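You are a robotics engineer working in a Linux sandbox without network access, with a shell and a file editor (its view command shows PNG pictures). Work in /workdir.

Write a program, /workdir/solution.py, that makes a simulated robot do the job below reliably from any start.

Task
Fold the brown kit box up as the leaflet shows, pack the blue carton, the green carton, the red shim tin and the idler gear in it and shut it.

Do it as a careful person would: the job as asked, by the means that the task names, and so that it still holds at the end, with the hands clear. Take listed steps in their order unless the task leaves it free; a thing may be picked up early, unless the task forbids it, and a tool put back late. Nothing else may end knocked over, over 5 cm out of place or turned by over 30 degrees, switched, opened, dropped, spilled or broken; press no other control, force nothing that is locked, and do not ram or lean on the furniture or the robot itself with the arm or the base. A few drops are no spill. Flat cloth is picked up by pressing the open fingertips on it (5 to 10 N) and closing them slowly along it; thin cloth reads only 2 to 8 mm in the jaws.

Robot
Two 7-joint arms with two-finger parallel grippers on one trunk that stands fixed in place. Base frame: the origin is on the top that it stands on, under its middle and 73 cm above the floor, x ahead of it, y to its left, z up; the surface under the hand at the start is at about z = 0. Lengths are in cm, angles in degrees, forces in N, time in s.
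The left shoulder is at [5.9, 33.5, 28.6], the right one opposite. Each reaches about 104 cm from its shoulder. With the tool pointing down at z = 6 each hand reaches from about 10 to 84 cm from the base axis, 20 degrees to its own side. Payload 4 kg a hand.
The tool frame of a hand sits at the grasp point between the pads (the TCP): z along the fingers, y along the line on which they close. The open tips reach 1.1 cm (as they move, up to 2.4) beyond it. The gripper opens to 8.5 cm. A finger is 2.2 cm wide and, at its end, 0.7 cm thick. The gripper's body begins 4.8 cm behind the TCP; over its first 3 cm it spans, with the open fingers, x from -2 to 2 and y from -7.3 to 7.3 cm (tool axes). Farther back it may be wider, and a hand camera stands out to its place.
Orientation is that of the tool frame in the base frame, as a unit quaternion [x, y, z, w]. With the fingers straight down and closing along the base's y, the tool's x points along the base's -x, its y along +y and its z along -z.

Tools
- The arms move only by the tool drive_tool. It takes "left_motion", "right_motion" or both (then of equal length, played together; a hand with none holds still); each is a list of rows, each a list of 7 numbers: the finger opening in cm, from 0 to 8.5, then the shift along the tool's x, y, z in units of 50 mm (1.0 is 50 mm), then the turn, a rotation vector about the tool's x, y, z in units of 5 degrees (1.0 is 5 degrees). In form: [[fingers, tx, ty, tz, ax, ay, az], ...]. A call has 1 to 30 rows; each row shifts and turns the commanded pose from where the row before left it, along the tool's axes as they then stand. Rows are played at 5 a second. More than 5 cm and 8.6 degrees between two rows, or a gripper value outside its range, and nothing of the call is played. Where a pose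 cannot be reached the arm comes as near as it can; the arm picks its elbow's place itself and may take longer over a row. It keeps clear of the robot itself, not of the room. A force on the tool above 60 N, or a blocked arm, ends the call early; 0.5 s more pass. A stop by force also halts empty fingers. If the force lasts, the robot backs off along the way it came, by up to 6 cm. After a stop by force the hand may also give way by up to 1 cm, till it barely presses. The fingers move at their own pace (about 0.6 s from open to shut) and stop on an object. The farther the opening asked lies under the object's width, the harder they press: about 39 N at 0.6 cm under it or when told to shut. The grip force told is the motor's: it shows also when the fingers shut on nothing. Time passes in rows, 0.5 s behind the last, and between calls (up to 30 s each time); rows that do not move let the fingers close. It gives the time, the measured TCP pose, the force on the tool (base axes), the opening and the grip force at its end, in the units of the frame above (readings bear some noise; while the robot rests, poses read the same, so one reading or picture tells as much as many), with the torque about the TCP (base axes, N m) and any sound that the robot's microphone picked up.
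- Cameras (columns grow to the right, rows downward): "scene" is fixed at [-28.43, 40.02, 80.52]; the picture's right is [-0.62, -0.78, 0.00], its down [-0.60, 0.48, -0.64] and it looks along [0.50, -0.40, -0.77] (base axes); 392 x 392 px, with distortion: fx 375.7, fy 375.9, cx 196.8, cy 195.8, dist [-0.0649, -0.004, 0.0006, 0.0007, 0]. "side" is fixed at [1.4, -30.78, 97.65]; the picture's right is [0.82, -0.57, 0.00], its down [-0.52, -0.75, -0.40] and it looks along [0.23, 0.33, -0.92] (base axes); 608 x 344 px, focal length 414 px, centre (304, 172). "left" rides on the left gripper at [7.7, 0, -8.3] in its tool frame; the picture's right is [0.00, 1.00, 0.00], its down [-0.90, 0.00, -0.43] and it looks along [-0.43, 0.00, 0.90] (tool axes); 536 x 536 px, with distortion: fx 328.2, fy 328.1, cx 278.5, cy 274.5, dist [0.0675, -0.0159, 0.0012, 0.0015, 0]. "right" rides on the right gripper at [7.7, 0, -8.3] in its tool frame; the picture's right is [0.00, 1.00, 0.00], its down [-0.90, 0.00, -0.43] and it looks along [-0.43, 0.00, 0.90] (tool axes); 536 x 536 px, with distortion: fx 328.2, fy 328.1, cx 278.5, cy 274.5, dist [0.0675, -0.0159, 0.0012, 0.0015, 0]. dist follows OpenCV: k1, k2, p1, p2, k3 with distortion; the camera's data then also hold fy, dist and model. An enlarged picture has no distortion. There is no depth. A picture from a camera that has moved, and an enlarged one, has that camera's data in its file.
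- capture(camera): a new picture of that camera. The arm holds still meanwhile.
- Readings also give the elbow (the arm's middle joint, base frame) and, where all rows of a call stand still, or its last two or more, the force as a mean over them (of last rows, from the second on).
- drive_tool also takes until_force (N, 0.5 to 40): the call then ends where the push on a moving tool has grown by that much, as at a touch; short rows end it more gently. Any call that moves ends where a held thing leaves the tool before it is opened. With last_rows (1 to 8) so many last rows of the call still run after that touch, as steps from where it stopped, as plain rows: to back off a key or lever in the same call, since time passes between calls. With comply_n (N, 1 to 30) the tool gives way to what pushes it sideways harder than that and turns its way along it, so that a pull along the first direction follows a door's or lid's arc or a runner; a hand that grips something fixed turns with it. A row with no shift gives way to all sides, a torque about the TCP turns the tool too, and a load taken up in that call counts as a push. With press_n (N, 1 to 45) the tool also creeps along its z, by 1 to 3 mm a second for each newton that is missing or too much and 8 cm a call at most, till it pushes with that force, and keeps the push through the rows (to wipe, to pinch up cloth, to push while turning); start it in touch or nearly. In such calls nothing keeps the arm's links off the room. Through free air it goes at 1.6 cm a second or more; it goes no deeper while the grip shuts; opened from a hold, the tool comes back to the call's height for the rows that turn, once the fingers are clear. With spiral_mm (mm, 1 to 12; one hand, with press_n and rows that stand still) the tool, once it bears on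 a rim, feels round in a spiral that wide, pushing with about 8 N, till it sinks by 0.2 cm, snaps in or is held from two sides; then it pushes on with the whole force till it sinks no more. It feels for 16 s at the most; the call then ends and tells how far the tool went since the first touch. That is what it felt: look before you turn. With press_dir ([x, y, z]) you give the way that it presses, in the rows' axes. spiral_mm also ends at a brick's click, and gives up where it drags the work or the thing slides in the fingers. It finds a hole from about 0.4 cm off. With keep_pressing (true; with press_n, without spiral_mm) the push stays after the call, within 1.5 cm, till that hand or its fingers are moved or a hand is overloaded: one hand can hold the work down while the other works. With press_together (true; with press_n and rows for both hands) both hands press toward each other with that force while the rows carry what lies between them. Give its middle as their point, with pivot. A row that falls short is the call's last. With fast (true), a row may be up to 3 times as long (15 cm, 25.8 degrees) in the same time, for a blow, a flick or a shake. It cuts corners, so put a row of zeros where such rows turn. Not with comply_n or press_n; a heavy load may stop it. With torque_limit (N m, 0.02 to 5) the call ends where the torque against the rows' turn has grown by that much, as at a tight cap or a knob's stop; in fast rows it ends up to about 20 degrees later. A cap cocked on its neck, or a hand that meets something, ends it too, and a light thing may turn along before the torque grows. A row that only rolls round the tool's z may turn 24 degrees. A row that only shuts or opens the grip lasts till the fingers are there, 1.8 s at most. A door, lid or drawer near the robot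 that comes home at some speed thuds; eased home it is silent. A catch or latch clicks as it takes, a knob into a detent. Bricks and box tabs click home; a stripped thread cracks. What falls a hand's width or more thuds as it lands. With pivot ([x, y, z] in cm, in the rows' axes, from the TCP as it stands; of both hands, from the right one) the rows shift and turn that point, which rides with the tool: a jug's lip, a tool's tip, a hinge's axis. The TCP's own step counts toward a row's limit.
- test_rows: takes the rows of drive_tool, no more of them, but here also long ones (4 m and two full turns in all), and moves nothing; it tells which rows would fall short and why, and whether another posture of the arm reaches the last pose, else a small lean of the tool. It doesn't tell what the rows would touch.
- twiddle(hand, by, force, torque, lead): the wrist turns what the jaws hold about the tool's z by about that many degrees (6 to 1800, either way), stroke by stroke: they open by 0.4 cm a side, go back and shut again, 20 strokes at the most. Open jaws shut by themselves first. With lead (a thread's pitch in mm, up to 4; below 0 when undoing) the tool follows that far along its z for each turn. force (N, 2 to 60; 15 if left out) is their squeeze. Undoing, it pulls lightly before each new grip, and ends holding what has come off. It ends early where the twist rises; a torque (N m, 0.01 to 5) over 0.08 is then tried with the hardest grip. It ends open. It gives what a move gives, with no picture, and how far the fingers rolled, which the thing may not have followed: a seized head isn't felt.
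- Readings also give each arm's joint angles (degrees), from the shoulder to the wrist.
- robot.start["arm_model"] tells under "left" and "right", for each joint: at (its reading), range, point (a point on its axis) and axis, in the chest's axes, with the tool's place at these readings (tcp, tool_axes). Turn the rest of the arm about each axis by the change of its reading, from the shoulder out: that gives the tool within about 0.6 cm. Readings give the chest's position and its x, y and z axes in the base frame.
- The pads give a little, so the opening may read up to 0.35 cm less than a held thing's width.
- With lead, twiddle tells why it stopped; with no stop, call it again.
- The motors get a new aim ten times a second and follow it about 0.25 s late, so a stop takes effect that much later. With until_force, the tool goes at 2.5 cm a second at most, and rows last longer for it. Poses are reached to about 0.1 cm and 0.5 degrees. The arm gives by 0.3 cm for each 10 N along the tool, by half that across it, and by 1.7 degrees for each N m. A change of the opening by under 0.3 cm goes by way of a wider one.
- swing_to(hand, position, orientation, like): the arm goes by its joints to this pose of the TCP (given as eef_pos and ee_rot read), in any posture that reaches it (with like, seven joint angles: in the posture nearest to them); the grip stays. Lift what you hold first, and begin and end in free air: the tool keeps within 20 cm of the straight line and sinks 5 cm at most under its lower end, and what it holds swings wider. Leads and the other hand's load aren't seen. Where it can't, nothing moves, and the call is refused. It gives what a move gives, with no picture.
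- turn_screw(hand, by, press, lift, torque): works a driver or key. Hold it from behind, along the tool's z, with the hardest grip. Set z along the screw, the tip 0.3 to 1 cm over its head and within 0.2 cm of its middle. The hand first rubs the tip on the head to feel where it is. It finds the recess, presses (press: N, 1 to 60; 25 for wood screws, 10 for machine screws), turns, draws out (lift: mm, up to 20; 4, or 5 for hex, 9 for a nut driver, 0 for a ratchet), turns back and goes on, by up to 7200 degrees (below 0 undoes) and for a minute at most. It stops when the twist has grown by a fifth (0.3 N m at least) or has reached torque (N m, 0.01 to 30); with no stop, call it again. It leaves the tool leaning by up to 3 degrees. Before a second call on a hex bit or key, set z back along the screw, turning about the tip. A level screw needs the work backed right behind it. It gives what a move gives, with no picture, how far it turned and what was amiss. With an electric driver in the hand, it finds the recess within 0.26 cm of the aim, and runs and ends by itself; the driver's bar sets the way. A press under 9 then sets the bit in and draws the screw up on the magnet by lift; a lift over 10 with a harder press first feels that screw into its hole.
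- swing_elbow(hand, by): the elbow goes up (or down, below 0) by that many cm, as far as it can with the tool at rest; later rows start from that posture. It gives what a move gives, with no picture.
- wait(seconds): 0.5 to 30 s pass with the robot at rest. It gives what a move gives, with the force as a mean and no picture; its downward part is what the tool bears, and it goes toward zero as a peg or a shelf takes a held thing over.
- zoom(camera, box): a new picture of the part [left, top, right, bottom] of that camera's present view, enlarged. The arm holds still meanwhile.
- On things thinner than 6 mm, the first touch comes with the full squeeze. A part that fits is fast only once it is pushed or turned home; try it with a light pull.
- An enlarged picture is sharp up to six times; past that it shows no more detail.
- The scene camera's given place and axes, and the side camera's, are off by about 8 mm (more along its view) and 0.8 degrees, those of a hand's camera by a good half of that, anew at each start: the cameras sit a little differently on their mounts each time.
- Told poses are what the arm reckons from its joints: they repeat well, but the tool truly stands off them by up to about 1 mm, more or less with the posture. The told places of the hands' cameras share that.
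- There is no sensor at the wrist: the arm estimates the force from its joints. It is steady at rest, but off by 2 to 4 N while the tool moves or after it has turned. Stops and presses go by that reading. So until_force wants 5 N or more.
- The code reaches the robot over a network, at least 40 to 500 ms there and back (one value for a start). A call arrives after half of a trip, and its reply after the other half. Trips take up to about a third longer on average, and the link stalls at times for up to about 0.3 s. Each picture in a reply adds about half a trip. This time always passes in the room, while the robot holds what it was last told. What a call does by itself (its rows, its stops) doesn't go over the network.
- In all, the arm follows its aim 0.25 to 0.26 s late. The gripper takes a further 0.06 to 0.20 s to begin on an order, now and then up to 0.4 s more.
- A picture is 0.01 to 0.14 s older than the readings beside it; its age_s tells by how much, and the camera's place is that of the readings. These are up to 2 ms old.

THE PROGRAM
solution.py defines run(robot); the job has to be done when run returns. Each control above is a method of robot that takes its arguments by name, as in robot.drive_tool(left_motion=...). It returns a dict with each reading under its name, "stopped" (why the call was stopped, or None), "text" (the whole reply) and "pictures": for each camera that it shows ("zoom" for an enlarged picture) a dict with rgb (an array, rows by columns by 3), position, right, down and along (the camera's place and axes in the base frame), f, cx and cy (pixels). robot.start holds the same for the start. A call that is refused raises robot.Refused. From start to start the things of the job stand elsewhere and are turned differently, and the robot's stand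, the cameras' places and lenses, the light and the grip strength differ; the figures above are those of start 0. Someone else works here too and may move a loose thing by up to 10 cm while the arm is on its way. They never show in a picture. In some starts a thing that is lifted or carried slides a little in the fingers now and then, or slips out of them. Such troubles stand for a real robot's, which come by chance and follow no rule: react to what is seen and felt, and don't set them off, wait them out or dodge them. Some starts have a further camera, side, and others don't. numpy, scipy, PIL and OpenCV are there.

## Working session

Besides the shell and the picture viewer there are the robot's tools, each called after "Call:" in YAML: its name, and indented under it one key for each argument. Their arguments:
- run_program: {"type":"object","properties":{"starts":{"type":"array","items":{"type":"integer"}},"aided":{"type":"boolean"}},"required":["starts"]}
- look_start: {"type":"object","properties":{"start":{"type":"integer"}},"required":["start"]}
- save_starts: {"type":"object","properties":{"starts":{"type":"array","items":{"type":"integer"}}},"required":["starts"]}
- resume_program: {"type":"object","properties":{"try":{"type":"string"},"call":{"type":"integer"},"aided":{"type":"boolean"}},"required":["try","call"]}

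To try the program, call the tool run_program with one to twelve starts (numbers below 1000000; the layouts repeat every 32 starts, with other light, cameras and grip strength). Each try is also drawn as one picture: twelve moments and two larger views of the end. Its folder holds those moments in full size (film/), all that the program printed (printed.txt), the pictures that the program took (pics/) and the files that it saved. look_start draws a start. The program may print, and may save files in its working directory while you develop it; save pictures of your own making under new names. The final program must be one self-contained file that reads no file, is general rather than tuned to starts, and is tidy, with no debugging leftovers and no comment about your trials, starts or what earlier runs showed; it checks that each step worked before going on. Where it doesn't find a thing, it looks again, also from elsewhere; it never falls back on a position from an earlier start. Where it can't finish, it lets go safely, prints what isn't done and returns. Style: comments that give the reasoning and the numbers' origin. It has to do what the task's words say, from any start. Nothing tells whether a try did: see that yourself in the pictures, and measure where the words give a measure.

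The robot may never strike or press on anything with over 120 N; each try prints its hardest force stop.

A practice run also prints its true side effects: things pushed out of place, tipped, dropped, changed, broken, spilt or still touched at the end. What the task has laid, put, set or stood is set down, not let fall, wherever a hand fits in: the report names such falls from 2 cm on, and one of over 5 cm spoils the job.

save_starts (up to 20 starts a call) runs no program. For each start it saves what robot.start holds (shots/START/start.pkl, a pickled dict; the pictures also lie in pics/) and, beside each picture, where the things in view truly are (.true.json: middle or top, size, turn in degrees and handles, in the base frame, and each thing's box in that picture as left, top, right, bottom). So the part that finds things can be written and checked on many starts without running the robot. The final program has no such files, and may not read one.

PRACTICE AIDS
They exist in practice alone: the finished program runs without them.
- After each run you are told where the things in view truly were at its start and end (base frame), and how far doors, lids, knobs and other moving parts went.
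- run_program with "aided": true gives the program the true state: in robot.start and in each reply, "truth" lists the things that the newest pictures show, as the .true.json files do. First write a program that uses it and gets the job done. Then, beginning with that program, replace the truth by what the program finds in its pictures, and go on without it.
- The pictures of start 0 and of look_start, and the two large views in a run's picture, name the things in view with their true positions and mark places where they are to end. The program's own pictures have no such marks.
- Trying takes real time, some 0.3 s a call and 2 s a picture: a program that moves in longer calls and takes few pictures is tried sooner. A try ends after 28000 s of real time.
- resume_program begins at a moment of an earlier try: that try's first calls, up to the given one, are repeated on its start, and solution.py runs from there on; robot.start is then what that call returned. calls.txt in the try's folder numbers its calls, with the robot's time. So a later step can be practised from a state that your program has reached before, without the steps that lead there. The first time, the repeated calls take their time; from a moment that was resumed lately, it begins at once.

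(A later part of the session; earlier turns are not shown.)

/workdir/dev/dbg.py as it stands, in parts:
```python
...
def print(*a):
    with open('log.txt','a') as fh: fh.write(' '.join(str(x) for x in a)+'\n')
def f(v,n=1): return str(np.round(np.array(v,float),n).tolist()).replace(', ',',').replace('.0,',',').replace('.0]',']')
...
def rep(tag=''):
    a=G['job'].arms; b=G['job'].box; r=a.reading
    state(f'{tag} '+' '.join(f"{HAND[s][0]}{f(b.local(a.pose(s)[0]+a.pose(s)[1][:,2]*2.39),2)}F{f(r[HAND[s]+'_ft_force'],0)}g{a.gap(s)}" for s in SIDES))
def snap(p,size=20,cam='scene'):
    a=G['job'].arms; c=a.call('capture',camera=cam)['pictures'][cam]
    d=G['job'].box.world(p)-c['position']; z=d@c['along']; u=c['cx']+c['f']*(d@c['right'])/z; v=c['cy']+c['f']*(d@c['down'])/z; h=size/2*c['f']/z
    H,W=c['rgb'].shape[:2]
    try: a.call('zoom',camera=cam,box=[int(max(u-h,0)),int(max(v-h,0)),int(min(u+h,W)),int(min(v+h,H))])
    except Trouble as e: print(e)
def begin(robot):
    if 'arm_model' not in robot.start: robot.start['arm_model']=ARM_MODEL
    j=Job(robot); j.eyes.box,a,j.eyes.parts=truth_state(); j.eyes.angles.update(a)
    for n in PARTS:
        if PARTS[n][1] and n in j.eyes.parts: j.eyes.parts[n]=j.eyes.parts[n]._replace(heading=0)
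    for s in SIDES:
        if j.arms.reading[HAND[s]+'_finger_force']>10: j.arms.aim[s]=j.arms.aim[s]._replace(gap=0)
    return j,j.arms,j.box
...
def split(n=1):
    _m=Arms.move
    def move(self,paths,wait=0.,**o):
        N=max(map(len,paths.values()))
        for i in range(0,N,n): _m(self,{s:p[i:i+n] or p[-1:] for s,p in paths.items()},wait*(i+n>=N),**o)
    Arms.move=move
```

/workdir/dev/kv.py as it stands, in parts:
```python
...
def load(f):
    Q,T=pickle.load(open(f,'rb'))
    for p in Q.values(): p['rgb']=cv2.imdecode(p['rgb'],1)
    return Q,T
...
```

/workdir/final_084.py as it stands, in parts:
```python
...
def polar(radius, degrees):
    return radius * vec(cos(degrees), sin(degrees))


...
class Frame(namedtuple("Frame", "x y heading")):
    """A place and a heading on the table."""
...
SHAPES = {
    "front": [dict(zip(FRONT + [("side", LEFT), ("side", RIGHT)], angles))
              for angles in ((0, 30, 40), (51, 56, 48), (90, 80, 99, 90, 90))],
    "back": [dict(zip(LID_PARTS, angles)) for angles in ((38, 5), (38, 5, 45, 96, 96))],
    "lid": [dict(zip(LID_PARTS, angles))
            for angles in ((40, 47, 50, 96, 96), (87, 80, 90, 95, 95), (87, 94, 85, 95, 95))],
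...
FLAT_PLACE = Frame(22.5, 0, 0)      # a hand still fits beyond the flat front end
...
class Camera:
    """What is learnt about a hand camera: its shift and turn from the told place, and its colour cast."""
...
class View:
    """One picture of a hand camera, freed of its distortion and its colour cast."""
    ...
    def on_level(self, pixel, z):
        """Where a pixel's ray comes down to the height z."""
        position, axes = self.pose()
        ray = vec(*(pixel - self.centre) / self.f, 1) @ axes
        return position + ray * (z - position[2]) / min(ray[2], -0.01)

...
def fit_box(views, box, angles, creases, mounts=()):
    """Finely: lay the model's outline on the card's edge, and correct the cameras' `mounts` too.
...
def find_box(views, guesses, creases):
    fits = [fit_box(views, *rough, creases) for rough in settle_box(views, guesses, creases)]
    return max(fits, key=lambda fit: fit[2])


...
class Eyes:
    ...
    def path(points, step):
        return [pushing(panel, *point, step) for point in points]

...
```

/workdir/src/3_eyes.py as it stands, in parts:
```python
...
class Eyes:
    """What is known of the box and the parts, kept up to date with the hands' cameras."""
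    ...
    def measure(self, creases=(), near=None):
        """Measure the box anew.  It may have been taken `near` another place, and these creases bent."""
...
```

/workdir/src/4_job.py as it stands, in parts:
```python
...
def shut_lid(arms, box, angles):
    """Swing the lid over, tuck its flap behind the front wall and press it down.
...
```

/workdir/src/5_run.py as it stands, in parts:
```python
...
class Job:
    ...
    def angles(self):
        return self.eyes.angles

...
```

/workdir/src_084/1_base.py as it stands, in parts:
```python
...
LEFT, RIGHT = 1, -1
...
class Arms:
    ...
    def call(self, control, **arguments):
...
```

```bash
cd /workdir && cut -c1-190 runs/087_start156/log.txt | sed 's/ t[0-9]*   \././'
```

```text
#0 t0 begin [30.8,-1.5,20] front=89 top=84 inner=95 s+=89 fe+=90 be+=88 s-=89 fe-=90 be-=87 w-=96
{'bottom': 0, 'front': 89.3, 'top': 84.3, 'inner': 94.7, 'back': 0, 'lid': 0, 'flap': 0, 's+': 89.1, 'fe+': 89.5, 'be+': 88.0, 'w+': 0, 's-': 89.1, 'fe-': 89.5, 'be-': 87.2, 'w-': 95.6}
#1. l[-4,-0.1,20.9]F[-1,-0,0]g8.04 r[9.6,-9.9,10]F[-3,2,-2]g0.0 [30.8,-1.5,20] flap=45 w+=94
#2. l[-22.2,-0.1,5.9]F[-2,0,-0]g8.04 r[9.6,-9.9,10]F[-2,2,-2]g0.0 [30.8,-1.5,20] back=31 lid=-2 flap=39
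#3. l[-22.1,-0.1,-1.4]F[-0,10,41]g8.64 r[9.6,-9.9,10]F[-2,3,-3]g0.0 [30.8,-1.5,20] back=-0 lid=0 flap=51
#4. r[9.1,-3.9,3.1]F[-3,2,-1]g0.0 [30.7,-1.6,20] flap=53
#5. r[8.1,-4,3]F[-0,3,-1]g0.0 [30.7,-1.6,20] 
#6. l[-21.5,-0.3,-1.4]F[-15,0,35]g8.45 [30.7,-1.6,20] flap=74
   STOP 7 stopped in row 3 (left hand): the held thing left the tool
#7. l[-20.2,0.1,-0.9]F[-3,0,0]g8.52 [31,-1.5,19] flap=81
#8. l[-19.5,0,2.2]F[-6,-0,1]g8.11 [31.2,-1.4,19] back=10 flap=79
#9. l[-17.3,-0,7.1]F[-10,-2,4]g8.21 [31.5,-1.4,19] lid=3 flap=64
#10. l[-13.3,-0.1,10.9]F[-6,-1,6]g8.16 [31.5,-1.4,19] lid=41 flap=59
#11. l[-8.2,-0,13.2]F[-2,0,2]g8.09 [31.2,-1.4,19] lid=62 flap=52
#12. l[-2.9,-0,14]F[-2,-0,2]g8.09 [31.1,-1.4,18] lid=68
#13. l[-1.1,-0,13.7]F[-2,-0,0]g8.04 [31,-1.4,18] lid=62 flap=50
#14. l[0.6,0,13.3]F[-2,-0,-1]g8.04 [31,-1.4,18] 
#15. l[2.2,0,12.7]F[-1,1,0]g8.04 [31,-1.4,18] 
#16. l[3.1,-0.1,12.1]F[-10,-1,10]g8.23 [31.2,-1.4,18] 
#17. l[3.9,-0.3,11.8]F[-18,-1,28]g8.52 [31.7,-1.4,18] 
#18. r[8.2,-11,6]F[-2,4,-3]g0.0 [32.6,-1.4,13] w+=92 w-=94
#19. r[4.8,-14,5.1]F[-3,4,-2]g0.0 [32.6,-1.4,13] 
#20. r[-12.6,-13,3.1]F[-2,2,1]g0.0 [32.6,-1.3,13] be-=110 w-=92
#21. r[-12.6,-2,2.5]F[-3,1,-2]g0.0 [32.6,-1.3,13] back=74 be-=113
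#22. r[-8,-2.1,2.5]F[-4,3,-2]g0.0 [32.6,-1.3,13] be-=88
#23. l[6,-0,9.2]F[-2,0,0]g8.04 [32.6,-1.3,13] back=80 lid=64
#24. l[6.7,0.1,8.7]F[-2,0,1]g8.04 [32.6,-1.3,13] back=83 lid=66
#25. l[4.5,-0,9.5]F[1,1,1]g3.77 [32.1,-1.6,13] lid=68 flap=55
#26. l[4.5,-0,9.5]F[1,1,1]g3.77 [32.1,-1.6,13] 
#27. l[4.6,-0,9.1]F[1,2,0]g4.13 [31.9,-1.7,13] flap=64
#28. l[4.6,0.1,8.8]F[3,2,2]g3.29 [31.9,-1.7,13] lid=71 flap=74
#29. l[4.6,0.1,8.5]F[4,4,2]g3.05 [31.8,-1.7,14] lid=73 flap=80
#30. l[4.6,0.1,8.3]F[5,5,2]g2.71 [31.7,-1.7,14] flap=92
#31. l[4.5,0.1,8.1]F[5,5,2]g2.4 [31.6,-1.7,14] flap=102
#32. l[4.5,0.1,8.1]F[6,4,3]g2.4 [31.6,-1.7,14] 
#33. l[4.6,0.1,7.4]F[6,4,3]g2.4 [31.6,-1.7,14] back=85 lid=77 flap=106
#34. l[4.7,0.1,6.8]F[6,3,2]g2.35 [31.6,-1.7,14] lid=80 flap=108
#35. l[4.9,0.1,6]F[6,4,2]g2.35 [31.5,-1.7,14] lid=83
Trouble the flap met the front wall
#35 t529 end [31.5,-1.7,14] 
wall 674
```

```bash
cd /workdir && cat > dev/remeasure.py <<'EOF'
# remeasure.py RUN_DIR [n]: redo the survey's calibration and the last n two-camera measurements offline
import sys, json, glob, numpy as np
from PIL import Image
sys.path.insert(0,'/workdir')
import final_084 as S
d=sys.argv[1]; n=int(sys.argv[2]) if len(sys.argv)>2 else 12
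fs=[f for f in sorted(glob.glob(d+'/pics/*.png')) if '/000_' not in f]
cams={'left':S.Camera(),'right':S.Camera()}
def view(f):
    p=json.load(open(f[:-4]+'.json')); p['rgb']=np.array(Image.open(f).convert('RGB')); p.setdefault('f',p.get('fx'))
    return S.View(p,cams[f[:-4].split('_')[-1]])
num=lambda f:int(f.split('/')[-1][:3])
pairs=[(a,b) for a,b in zip(fs,fs[1:]) if 'left' in a.split('/')[-1] and 'right' in b.split('/')[-1] and num(b)-num(a)<=2]
views=[view(f) for p in pairs[:2] for f in p]; A=dict.fromkeys(S.PANELS,0)
card=np.array([v.on_level(8*px[::-1],0)[:2] for v in views for px in np.argwhere((v.card&~v.hidden)[::8,::8])]); card=card[(abs(card-S.FLAT_PLACE[:2])<25).all(1)]
g=[(S.Frame(*(np.median(card,0)+S.polar(4,h)),h),A) for h in range(0,360,30)]
S.fit_box(views,*S.find_box(views,g,[])[:2],[],[c.mount for c in cams.values()])
A.update(S.SHAPES['front'][2]); A.update({e:88 for e in S.EARS}); A.update(S.SHAPES['back'][1])
for p in pairs[-n:]:
    vs=[view(f) for f in p]
    gs=[(pl,{**A,**sh}) for pl in (S.SHUT_PLACE,S.PACK_PLACE) for sh in [{}]+S.SHAPES['lid']]
    b,a,q=S.find_box(vs,gs,S.LID_PARTS)
    print(num(p[0]),np.round(b,2),{str(k):round(float(a[k])) for k in S.LID_PARTS},round(q,2))
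EOF
python3 dev/remeasure.py runs/086_start156 13
```

```text
181 [30.49 -1.48 19.9 ] {'back': 40, 'lid': 4, 'flap': 27, "('wing', 1)": 99, "('wing', -1)": 97} 0.95
192 [3.067e+01 2.000e-02 6.000e-02] {'back': 39, 'lid': 4, 'flap': 20, "('wing', 1)": 97, "('wing', -1)": 98} 0.92
214 [ 3.066e+01 -0.000e+00  3.000e-02] {'back': 40, 'lid': 2, 'flap': 18, "('wing', 1)": 97, "('wing', -1)": 98} 0.96
238 [30.67 -0.    0.09] {'back': 40, 'lid': 3, 'flap': 19, "('wing', 1)": 98, "('wing', -1)": 99} 0.93
259 [ 3.065e+01 -2.000e-02  4.000e-02] {'back': 40, 'lid': 3, 'flap': 20, "('wing', 1)": 98, "('wing', -1)": 98} 0.92
280 [3.066e+01 1.000e-02 7.000e-02] {'back': 39, 'lid': 3, 'flap': 21, "('wing', 1)": 97, "('wing', -1)": 98} 0.92
291 [30.69 -1.49 19.57] {'back': 38, 'lid': 6, 'flap': 22, "('wing', 1)": 101, "('wing', -1)": 97} 0.95
298 [30.7  -1.47 19.7 ] {'back': 38, 'lid': 6, 'flap': 22, "('wing', 1)": 100, "('wing', -1)": 97} 0.95
316 [30.27 -1.55 20.34] {'back': 52, 'lid': 46, 'flap': 19, "('wing', 1)": 90, "('wing', -1)": 94} 0.9
332 [29.79 -1.45 19.91] {'back': 52, 'lid': 47, 'flap': 13, "('wing', 1)": 88, "('wing', -1)": 90} 0.88
349 [29.77 -1.22 21.35] {'back': 53, 'lid': 47, 'flap': 2, "('wing', 1)": 91, "('wing', -1)": 91} 0.9
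366 [29.94 -0.73 21.19] {'back': 73, 'lid': 18, 'flap': 39, "('wing', 1)": 95, "('wing', -1)": 91} 0.75
383 [30.54 -0.6  19.27] {'back': 79, 'lid': 9, 'flap': 47, "('wing', 1)": 97, "('wing', -1)": 94} 0.76
```

```bash
cd /workdir && cat > dev/x156.py <<'EOF'

def experiment(robot):
    j,a,b=begin(robot)
    j.eyes.box=b=Frame(30.7,-1.47,19.7); j.eyes.angles.update(back=40,lid=4,flap=27)
    VERBOSE.add('shut_lid')
    try: shut_lid(a,b,j.angles)
    except Trouble as t: print('Trouble',t)
EOF
./mk dev/x156.py
```

```text
(no output)
```

Call:
resume_program:
  try: "086_start156"
  call: 260
  aided: true

```text
start 156: the program ran to its end; ended at 514 s after 11 calls; force stops 0; side effects: none; picture: runs/088_start156/film.png
truly, at the start (base frame, cm): brown kit box middle [24.5, -0.6, 0.2], turned 56.0 degrees; blue carton middle [0.7, -17.4, 1.0], turned 55.0 degrees; brown kit box inside top [24.4, -0.5, 0.3], turned 56.0 degrees; green carton middle [13.1, -22.6, 0.9], turned -67.0 degrees; red shim tin middle [20.4, 21.4, 0.9], turned -125.0 degrees; idler gear middle [24.0, 30.1, 0.9], turned 26.0 degrees; brown kit box inner wall middle [36.2, -8.4, 0.2], turned to 0.0 degrees (shut 90.0, open 0.0); brown kit box wall top middle [34.1, -7.0, 0.2], turned to -0.0 degrees (shut 90.0, open 0.0); brown kit box front wall middle [32.1, -5.6, 0.2], turned to -0.0 degrees (shut 90.0, open 0.0); brown kit box left front ear middle [26.0, -15.1, 0.2], turned to -0.0 degrees (shut 90.0, open 0.0); brown kit box right front ear middle [38.5, 3.7, 0.2], turned to -0.0 degrees (shut 90.0, open 0.0); brown kit box right side middle [30.8, 8.8, 0.2], turned to 0.0 degrees (shut 90.0, open 0.0); brown kit box right back ear middle [23.3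, 13.8, 0.2], turned to 0.0 degrees (shut 90.0, open 0.0); brown kit box left side middle [18.2, -10.0, 0.2], turned to 0.0 degrees (shut 90.0, open 0.0); brown kit box right lid wing middle [15.3, 17.9, 0.2], turned to 0.0 degrees (shut 90.0, open 0.0)
truly, at the end (base frame, cm): brown kit box middle [31.4, -1.3, 0.2], turned 110.0 degrees; blue carton middle [27.0, 1.2, 1.3], turned -70.0 degrees; brown kit box inside top [31.3, -1.4, 0.3], turned 110.0 degrees; green carton middle [29.6, -5.8, 1.2], turned -70.0 degrees; red shim tin middle [32.5, 3.1, 1.2], turned -85.0 degrees; idler gear middle [35.2, -3.9, 1.2], turned 56.0 degrees; brown kit box wall top middle [37.6, 1.0, 4.5], turned to 84.3 degrees (shut 90.0, open 0.0); brown kit box back wall middle [24.8, -3.7, 2.3], turned to 87.1 degrees (shut 90.0, open 0.0); brown kit box left back ear middle [27.5, -9.9, 2.3], turned to 89.4 degrees (shut 90.0, open 0.0); brown kit box lid middle [30.8, -1.5, 4.3], turned to 93.9 degrees (shut 90.0, open 0.0); brown kit box lid flap middle [36.8, 0.7, 2.5], turned to 85.6 degrees (shut 90.0, open 0.0); brown kit box inner wall middle [37.3, 0.8, 2.4], turned to 94.7 degrees (shut 90.0, open 0.0); brown kit box front wall middle [37.9, 1.1, 2.3], turned to 89.3 degrees (shut 90.0, open 0.0); brown kit box right back ear middle [22.9, 2.8, 2.3], turned to 89.4 degrees (shut 90.0, open 0.0); brown kit box left lid wing middle [33.9, -9.5, 2.7], turned to 94.3 degrees (shut 90.0, open 0.0); brown kit box left side middle [34.6, -9.9, 2.3], turned to 89.3 degrees (shut 90.0, open 0.0)
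truly, parts that move: brown kit box inner wall turns from 90 (shut) to 0 (open) degrees: 0 at the start, 0 to 94.7 on the way, 94.7 at the end; brown kit box wall top turns from 90 (shut) to 0 (open) degrees: -0 at the start, -0 to 84.3 on the way, 84.3 at the end; brown kit box front wall turns from 90 (shut) to 0 (open) degrees: -0 at the start, -0 to 89.4 on the way, 89.3 at the end; brown kit box left front ear turns from 90 (shut) to 0 (open) degrees: -0 at the start, -0 to -0 on the way, -0 at the end; brown kit box right front ear turns from 90 (shut) to 0 (open) degrees: -0 at the start, -0 to -0 on the way, -0 at the end; brown kit box right side turns from 90 (shut) to 0 (open) degrees: 0 at the start, 0 to 89.1 on the way, 89.1 at the end; brown kit box right back ear turns from 90 (shut) to 0 (open) degrees: 0 at the start, 0 to 90 on the way, 89.4 at the end; brown kit box left side turns from 90 (shut) to 0 (open) degrees: 0 at the start, 0 to 89.3 on the way, 89.3 at the end
```

```bash
cd /workdir && cut -c1-190 runs/088_start156/log.txt | sed 's/ t[0-9]*   \././'
```

```text
#1. l[-17.6,-0.1,8.5]F[-1,0,0]g8.04 r[9.5,-10,10]F[-2,2,-2]g0.0 [30.8,-1.5,20] front=89 top=84 inner=95 back=40 flap=45 s+=89 be+=88 w+=94 s-=89 be-=87 w-=96
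#2. r[8.1,-4,3]F[-1,3,-2]g0.0 [30.7,-1.6,19] 
#3. l[4.8,-0.1,10.5]F[-2,-0,1]g8.04 [30.6,-1.6,19] lid=47 flap=41 be-=90
#4. r[-7.8,-2,2.5]F[-6,1,-1]g0.0 [31.1,-1.4,19] back=91 lid=45 be+=90
#5. l[4.4,-0.1,9.5]F[1,1,1]g3.72 [31.2,-1.4,19] lid=62 flap=52
#6. l[4.2,-0.1,8.2]F[5,3,1]g2.4 [31.1,-1.4,20] back=85 lid=74 flap=97
#7. l[4.7,-0.1,6.1]F[5,2,2]g2.4 [31.1,-1.5,20] lid=83 flap=99
#8. l[4.7,-0.1,6.3]F[4,3,1]g2.4 [31.1,-1.5,20] flap=91
#9. l[5.9,-0.1,6.3]F[-2,0,2]g4.99 [31.4,-1.3,20] 
#10. l[6.2,-0.1,4]F[-0,-0,3]g4.99 [31.4,-1.3,20] back=87 lid=94 flap=86
#11. l[6.2,-0,12]F[0,0,0]g4.99 r[-7.8,-2,10.5]F[-4,3,-2]g0.0 [31.4,-1.3,20] 
#11 t514 end [31.4,-1.3,20] 
wall 44
```

```bash
cd /workdir && tail -12 runs/088_start156/calls.txt | awk '{printf "%s:%s ", $1,$2}'; echo; ls runs/086_start156/pics/*.png | xargs -n1 basename | head -38 | tr '\n' ' ' | sed 's/.png//g; s/_left/l/g; s/_right/r/g'; echo; ls runs/086_start156/film | tr '\n' ' '; python3 - <<'EOF'
import json
for n in ('298_left','299_right'):
    p=json.load(open(f'/workdir/runs/086_start156/pics/{n}.json')); print({k:v for k,v in p.items() if k in('position','age_s','t')})
EOF
```

```text
260:487.8 261:491.3 262:492.9 263:496.8 264:500.9 265:503.1 266:505.6 267:507.6 268:508.5 269:511.0 270:513.4 271:514.4 
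000l 000r 000_scene 000_side 006l 007r 009l 010r 018l 019r 027l 028r 037l 038r 048l 049r 058l 059r 068l 069r 084l 085r 104l 105r 114l 115r 123l 124r 132l 133r 181l 182r 192l 193r 201l 210l 214l 215r 
00_0s.png 01_31s.png 02_64s.png 03_94s.png 04_128s.png 05_166s.png 06_219s.png 07_275s.png 08_342s.png 09_422s.png 10_554s.png 11_652s.png {'position': [44.38, 19.51, 26.19], 'age_s': 0.032}
{'position': [44.12, -22.2, 25.92], 'age_s': 0.026}xargs: basename: terminated by signal 13
```

```bash
cd /workdir && cat > dev/x156b.py <<'EOF'

def experiment(robot):
    j,a,b=begin(robot)
    j.eyes.box=b=Frame(30.7,-1.47,19.7)
    for c in ('scene','side','left'): a.call('capture',camera=c)
    rep('here')
    snap((0,0,5),34,'scene'); snap((0,0,5),34,'side')
EOF
./mk dev/x156b.py
cat > dev/chain.py <<'EOF'
# redo the program's own chain of box measurements from the saved pictures of run 086_start156
import sys; sys.argv=[sys.argv[0],'runs/086_start156','0']
src=open('/workdir/dev/remeasure.py').read().split('A.update(S.SHAPES')[0]; exec(src)
class Arms:
    def park(self,w): pass
e=S.Eyes(Arms()); e.cameras={1:cams['left'],-1:cams['right']}; e.find_parts=lambda v:None
P={num(p[0]):p for p in pairs}; e.box=S.FLAT_PLACE
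steps=[(27,(),S.FLAT_PLACE),(37,[('side',1)],None),(48,[('side',-1)],None),(58,[('front ear',1),('side',1)],None),(68,[('front ear',-1),('side',-1)],None),
 (84,S.FRONT,None),(104,S.FRONT,None),(114,(),S.LID_PLACE),(123,[('back ear',1)],None),(132,[('back ear',-1)],None),(181,S.LID_PARTS,S.SHUT_PLACE),(192,(),S.PACK_PLACE),(291,(),S.SHUT_PLACE),(298,(),None)]+[(k,['lid','back'],None) for k in (316,332,349,366,383)]
for k,c,near in steps:
    e.views_from=lambda w:[view(f) for f in P[k]]
    e.measure(c,near); print(k,np.round(e.box,2).tolist(),{str(x):round(float(e.angles[x])) for x in c})
EOF
python3 dev/chain.py | tail -10
```

```text
132 [31.75, 0.01, -0.07] {"('back ear', -1)": 86}
181 [30.47, -1.49, 19.76] {'back': 41, 'lid': 3, 'flap': 27, "('wing', 1)": 99, "('wing', -1)": 96}
192 [30.65, 0.02, 0.01] {}
291 [30.66, -1.48, 19.49] {}
298 [30.65, -1.47, 19.6] {}
316 [30.29, -1.58, 20.17] {'lid': 39, 'back': 56}
332 [29.77, -1.46, 20.12] {'lid': 47, 'back': 53}
349 [29.75, -1.21, 21.23] {'lid': 28, 'back': 66}
366 [29.91, -0.75, 21.32] {'lid': 28, 'back': 67}
383 [30.53, -0.61, 19.09] {'lid': 27, 'back': 69}
```

Call:
resume_program:
  try: "086_start156"
  call: 267
  aided: true

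```text
start 156: the program ran to its end; ended at 509 s after 7 calls; force stops 0; side effects: kit box flap is still touched; kit box back is still touched; picture: runs/089_start156/film.png
truly, at the start (base frame, cm): brown kit box middle [24.5, -0.6, 0.2], turned 56.0 degrees; blue carton middle [0.7, -17.4, 1.0], turned 55.0 degrees; brown kit box inside top [24.4, -0.5, 0.3], turned 56.0 degrees; green carton middle [13.1, -22.6, 0.9], turned -67.0 degrees; red shim tin middle [20.4, 21.4, 0.9], turned -125.0 degrees; idler gear middle [24.0, 30.1, 0.9], turned 26.0 degrees; brown kit box inner wall middle [36.2, -8.4, 0.2], turned to 0.0 degrees (shut 90.0, open 0.0); brown kit box wall top middle [34.1, -7.0, 0.2], turned to -0.0 degrees (shut 90.0, open 0.0); brown kit box front wall middle [32.1, -5.6, 0.2], turned to -0.0 degrees (shut 90.0, open 0.0); brown kit box left front ear middle [26.0, -15.1, 0.2], turned to -0.0 degrees (shut 90.0, open 0.0); brown kit box right front ear middle [38.5, 3.7, 0.2], turned to -0.0 degrees (shut 90.0, open 0.0); brown kit box right side middle [30.8, 8.8, 0.2], turned to 0.0 degrees (shut 90.0, open 0.0); brown kit box right back ear middle [23.3, 13.8, 0.2], turned to 0.0 degrees (shut 90.0, open 0.0); brown kit box left side middle [18.2, -10.0, 0.2], turned to 0.0 degrees (shut 90.0, open 0.0); brown kit box right lid wing middle [15.3, 17.9, 0.2], turned to 0.0 degrees (shut 90.0, open 0.0)
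truly, at the end (base frame, cm): brown kit box middle [30.0, -1.7, 0.1], turned 111.0 degrees; brown kit box lid flap middle [36.3, 0.7, 6.8], turned to 40.4 degrees (shut 90.0, open 0.0); brown kit box back wall middle [23.4, -4.2, 2.3], turned to 85.5 degrees (shut 90.0, open 0.0); brown kit box wall top middle [36.2, 0.7, 4.5], turned to 84.3 degrees (shut 90.0, open 0.0); brown kit box left back ear middle [26.2, -10.3, 2.3], turned to 89.2 degrees (shut 90.0, open 0.0); brown kit box front wall middle [36.5, 0.8, 2.3], turned to 89.3 degrees (shut 90.0, open 0.0); brown kit box inner wall middle [35.8, 0.5, 2.4], turned to 94.7 degrees (shut 90.0, open 0.0); brown kit box lid middle [29.0, -2.0, 6.0], turned to 80.3 degrees (shut 90.0, open 0.0); brown kit box right front ear middle [33.9, 6.7, 2.3], turned to 89.5 degrees (shut 90.0, open 0.0); brown kit box right back ear middle [21.4, 2.3, 2.3], turned to 89.2 degrees (shut 90.0, open 0.0); brown kit box left lid wing middle [32.7, -9.8, 4.5], turned to 93.5 degrees (shut 90.0, open 0.0); brown kit box left side middle [33.3, -10.3, 2.3], turned to 89.1 degrees (shut 90.0, open 0.0); brown kit box right lid wing middle [26.6, 6.3, 4.5], turned to 91.7 degrees (shut 90.0, open 0.0); brown kit box right side middle [26.8, 6.9, 2.3], turned to 89.0 degrees (shut 90.0, open 0.0); leaflet middle [-19.7, 2.8, 13.3], turned 89.0 degrees
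truly, parts that move: brown kit box inner wall turns from 90 (shut) to 0 (open) degrees: 0 at the start, 0 to 94.7 on the way, 94.7 at the end; brown kit box wall top turns from 90 (shut) to 0 (open) degrees: -0 at the start, -0 to 84.3 on the way, 84.3 at the end; brown kit box front wall turns from 90 (shut) to 0 (open) degrees: -0 at the start, -0 to 89.4 on the way, 89.3 at the end; brown kit box left front ear turns from 90 (shut) to 0 (open) degrees: -0 at the start, -0 to -0 on the way, -0 at the end; brown kit box right front ear turns from 90 (shut) to 0 (open) degrees: -0 at the start, -0 to 89.5 on the way, 89.5 at the end; brown kit box right side turns from 90 (shut) to 0 (open) degrees: 0 at the start, 0 to 89.1 on the way, 89 at the end; brown kit box right back ear turns from 90 (shut) to 0 (open) degrees: 0 at the start, 0 to 90 on the way, 89.2 at the end; brown kit box left side turns from 90 (shut) to 0 (open) degrees: 0 at the start, 0 to 89.1 on the way, 89.1 at the end
```

```bash
cd /workdir && cut -c1-260 runs/089_start156/log.txt
```

```text
#3 t0 here l[6,0.19,6.5]F[21,9,7]g2.76 r[-9.24,-2.13,2.47]F[-20,-6,3]g0.0 [30,-1.7,21] front=89 top=84 inner=95 back=86 lid=80 flap=40 fe+=90 be+=89 s-=89 be-=89 w-=94
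#7 t0 end [30,-1.7,21] 
wall 39
```

```bash
cd /workdir && cat > dev/x156.py <<'EOF'

LATE=2   # rows by which the left gripper lags in every call of shut_lid
def make_late(a):
    inner=Arms.call; last={'g':a.aim[LEFT].gap}
    def call(self,control,**kw):
        if control=='drive_tool' and 'left_motion' in kw:
            rows=kw['left_motion']; g=[r[0] for r in rows]
            if 'shut_lid' in G['in'] and 'right_motion' not in kw and abs(g[-1]-last['g'])>.3 and len(rows)+LATE<=30:
                kw['left_motion']=[[x,*r[1:]] for x,r in zip([last['g']]*LATE+g,rows+[[0]*7]*LATE)]
            last['g']=g[-1]
        return inner(self,control,**kw)
    Arms.call=call
def experiment(robot):
    j,a,b=begin(robot); make_late(a)
    j.eyes.box=b=Frame(30.65,-1.47,19.6); j.eyes.angles.update(back=41,lid=3,flap=27)
    VERBOSE.add('shut_lid')
    try: shut_lid(a,b,j.angles)
    except Trouble as t: print('Trouble',t)
EOF
./mk dev/x156.py
```

```text
(no output)
```

Call:
resume_program:
  try: "086_start156"
  call: 260
  aided: true

```text
start 156: the program ran to its end; ended at 517 s after 13 calls; force stops 0; side effects: none; picture: runs/090_start156/film.png
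truly, at the start (base frame, cm): brown kit box middle [24.5, -0.6, 0.2], turned 56.0 degrees; blue carton middle [0.7, -17.4, 1.0], turned 55.0 degrees; brown kit box inside top [24.4, -0.5, 0.3], turned 56.0 degrees; green carton middle [13.1, -22.6, 0.9], turned -67.0 degrees; red shim tin middle [20.4, 21.4, 0.9], turned -125.0 degrees; idler gear middle [24.0, 30.1, 0.9], turned 26.0 degrees; brown kit box inner wall middle [36.2, -8.4, 0.2], turned to 0.0 degrees (shut 90.0, open 0.0); brown kit box wall top middle [34.1, -7.0, 0.2], turned to -0.0 degrees (shut 90.0, open 0.0); brown kit box front wall middle [32.1, -5.6, 0.2], turned to -0.0 degrees (shut 90.0, open 0.0); brown kit box left front ear middle [26.0, -15.1, 0.2], turned to -0.0 degrees (shut 90.0, open 0.0); brown kit box right front ear middle [38.5, 3.7, 0.2], turned to -0.0 degrees (shut 90.0, open 0.0); brown kit box right side middle [30.8, 8.8, 0.2], turned to 0.0 degrees (shut 90.0, open 0.0); brown kit box right back ear middle [23.3, 13.8, 0.2], turned to 0.0 degrees (shut 90.0, open 0.0); brown kit box left side middle [18.2, -10.0, 0.2], turned to 0.0 degrees (shut 90.0, open 0.0); brown kit box right lid wing middle [15.3, 17.9, 0.2], turned to 0.0 degrees (shut 90.0, open 0.0)
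truly, at the end (base frame, cm): brown kit box middle [31.4, -1.3, 0.2], turned 110.0 degrees; blue carton middle [27.0, 1.1, 1.3], turned -71.0 degrees; brown kit box inside top [31.3, -1.4, 0.3], turned 110.0 degrees; green carton middle [29.5, -5.9, 1.2], turned -71.0 degrees; red shim tin middle [32.5, 3.0, 1.2], turned -86.0 degrees; idler gear middle [35.2, -4.0, 1.2], turned 55.0 degrees; brown kit box wall top middle [37.6, 0.9, 4.5], turned to 84.3 degrees (shut 90.0, open 0.0); brown kit box back wall middle [24.8, -3.7, 2.3], turned to 87.1 degrees (shut 90.0, open 0.0); brown kit box left back ear middle [27.5, -9.9, 2.3], turned to 89.3 degrees (shut 90.0, open 0.0); brown kit box lid middle [30.8, -1.5, 4.4], turned to 93.6 degrees (shut 90.0, open 0.0); brown kit box lid flap middle [36.9, 0.7, 2.6], turned to 85.9 degrees (shut 90.0, open 0.0); brown kit box inner wall middle [37.3, 0.8, 2.4], turned to 94.7 degrees (shut 90.0, open 0.0); brown kit box front wall middle [37.9, 1.1, 2.3], turned to 89.3 degrees (shut 90.0, open 0.0); brown kit box right back ear middle [22.9, 2.8, 2.3], turned to 89.3 degrees (shut 90.0, open 0.0); brown kit box left lid wing middle [33.9, -9.5, 2.8], turned to 95.0 degrees (shut 90.0, open 0.0); brown kit box left side middle [34.5, -9.9, 2.3], turned to 89.2 degrees (shut 90.0, open 0.0)
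truly, parts that move: brown kit box inner wall turns from 90 (shut) to 0 (open) degrees: 0 at the start, 0 to 94.7 on the way, 94.7 at the end; brown kit box wall top turns from 90 (shut) to 0 (open) degrees: -0 at the start, -0 to 84.3 on the way, 84.3 at the end; brown kit box front wall turns from 90 (shut) to 0 (open) degrees: -0 at the start, -0 to 89.4 on the way, 89.3 at the end; brown kit box left front ear turns from 90 (shut) to 0 (open) degrees: -0 at the start, -0 to -0 on the way, -0 at the end; brown kit box right front ear turns from 90 (shut) to 0 (open) degrees: -0 at the start, -0 to -0 on the way, -0 at the end; brown kit box right side turns from 90 (shut) to 0 (open) degrees: 0 at the start, 0 to 89.1 on the way, 89.1 at the end; brown kit box right back ear turns from 90 (shut) to 0 (open) degrees: 0 at the start, 0 to 90.1 on the way, 89.3 at the end; brown kit box left side turns from 90 (shut) to 0 (open) degrees: 0 at the start, 0 to 89.2 on the way, 89.2 at the end
```

```bash
cd /workdir && cut -c1-150 runs/090_start156/log.txt | sed 's/ t[0-9]*   \././' | tail -11
```

```text
#6. l[4.4,-0,9]F[2,2,2]g3.6 [31.1,-1.5,19] lid=62 flap=71
   STOP 7 stopped in row 3 (left hand): the held thing left the tool
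#7. l[4.5,-0.1,8.7]F[2,1,2]g2.69 [31,-1.5,19] back=88 lid=68 flap=74
#8. l[4.1,0,8.1]F[4,2,2]g2.35 [31,-1.5,19] back=85 lid=73 flap=96
#9. l[4.5,0.1,6.1]F[6,3,0]g2.35 [30.9,-1.5,20] lid=83 flap=102
#10. l[4.6,0,6.2]F[5,3,1]g2.45 [30.9,-1.5,20] flap=92
#11. l[5.8,0,6.3]F[-1,1,0]g5.04 [31.4,-1.3,20] 
#12. l[6,0,4.1]F[1,2,1]g5.04 [31.4,-1.3,20] back=87 lid=94 flap=86
#13. l[5.9,0,12.1]F[2,1,0]g5.04 r[-8,-1.9,10.5]F[-4,2,-2]g0.0 [31.4,-1.3,20] 
#13 t517 end [31.4,-1.3,20] 
wall 40
```

```bash
cd /workdir && ls && cat mk && wc -l src/* && diff -r src src_084 && echo same && cat dev/x156.py && cat dev/x156b.py
```

```text
__pycache__
dev
final_080.py
final_084.py
lg
lga
lgd
lge
lgs
mk
pics
runs
shots
solution.py
src
src_080
src_084
src_bak_0530
src_bak_0700
src_bak_0800
start0
tab.py
v
vw
#!/bin/bash
# mk [extra]: debug build;  mk final: the deliverable
cd /workdir
if [ "$1" = final ]; then cat src/[1-5]_*.py > solution.py; else cat src/[1-5]_*.py dev/dbg.py $1 > solution.py; fi
python3 -m py_compile solution.py; python3 -m pyflakes solution.py 2>/dev/null
true
  307 src/1_base.py
  118 src/2_model.py
  406 src/3_eyes.py
  375 src/4_job.py
  491 src/5_run.py
 1697 total
same

LATE=2   # rows by which the left gripper lags in every call of shut_lid
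def make_late(a):
    inner=Arms.call; last={'g':a.aim[LEFT].gap}
    def call(self,control,**kw):
        if control=='drive_tool' and 'left_motion' in kw:
            rows=kw['left_motion']; g=[r[0] for r in rows]
            if 'shut_lid' in G['in'] and 'right_motion' not in kw and abs(g[-1]-last['g'])>.3 and len(rows)+LATE<=30:
                kw['left_motion']=[[x,*r[1:]] for x,r in zip([last['g']]*LATE+g,rows+[[0]*7]*LATE)]
            last['g']=g[-1]
        return inner(self,control,**kw)
    Arms.call=call
def experiment(robot):
    j,a,b=begin(robot); make_late(a)
    j.eyes.box=b=Frame(30.65,-1.47,19.6); j.eyes.angles.update(back=41,lid=3,flap=27)
    VERBOSE.add('shut_lid')
    try: shut_lid(a,b,j.angles)
    except Trouble as t: print('Trouble',t)

def experiment(robot):
    j,a,b=begin(robot)
    j.eyes.box=b=Frame(30.7,-1.47,19.7)
    for c in ('scene','side','left'): a.call('capture',camera=c)
    rep('here')
    snap((0,0,5),34,'scene'); snap((0,0,5),34,'side')
```

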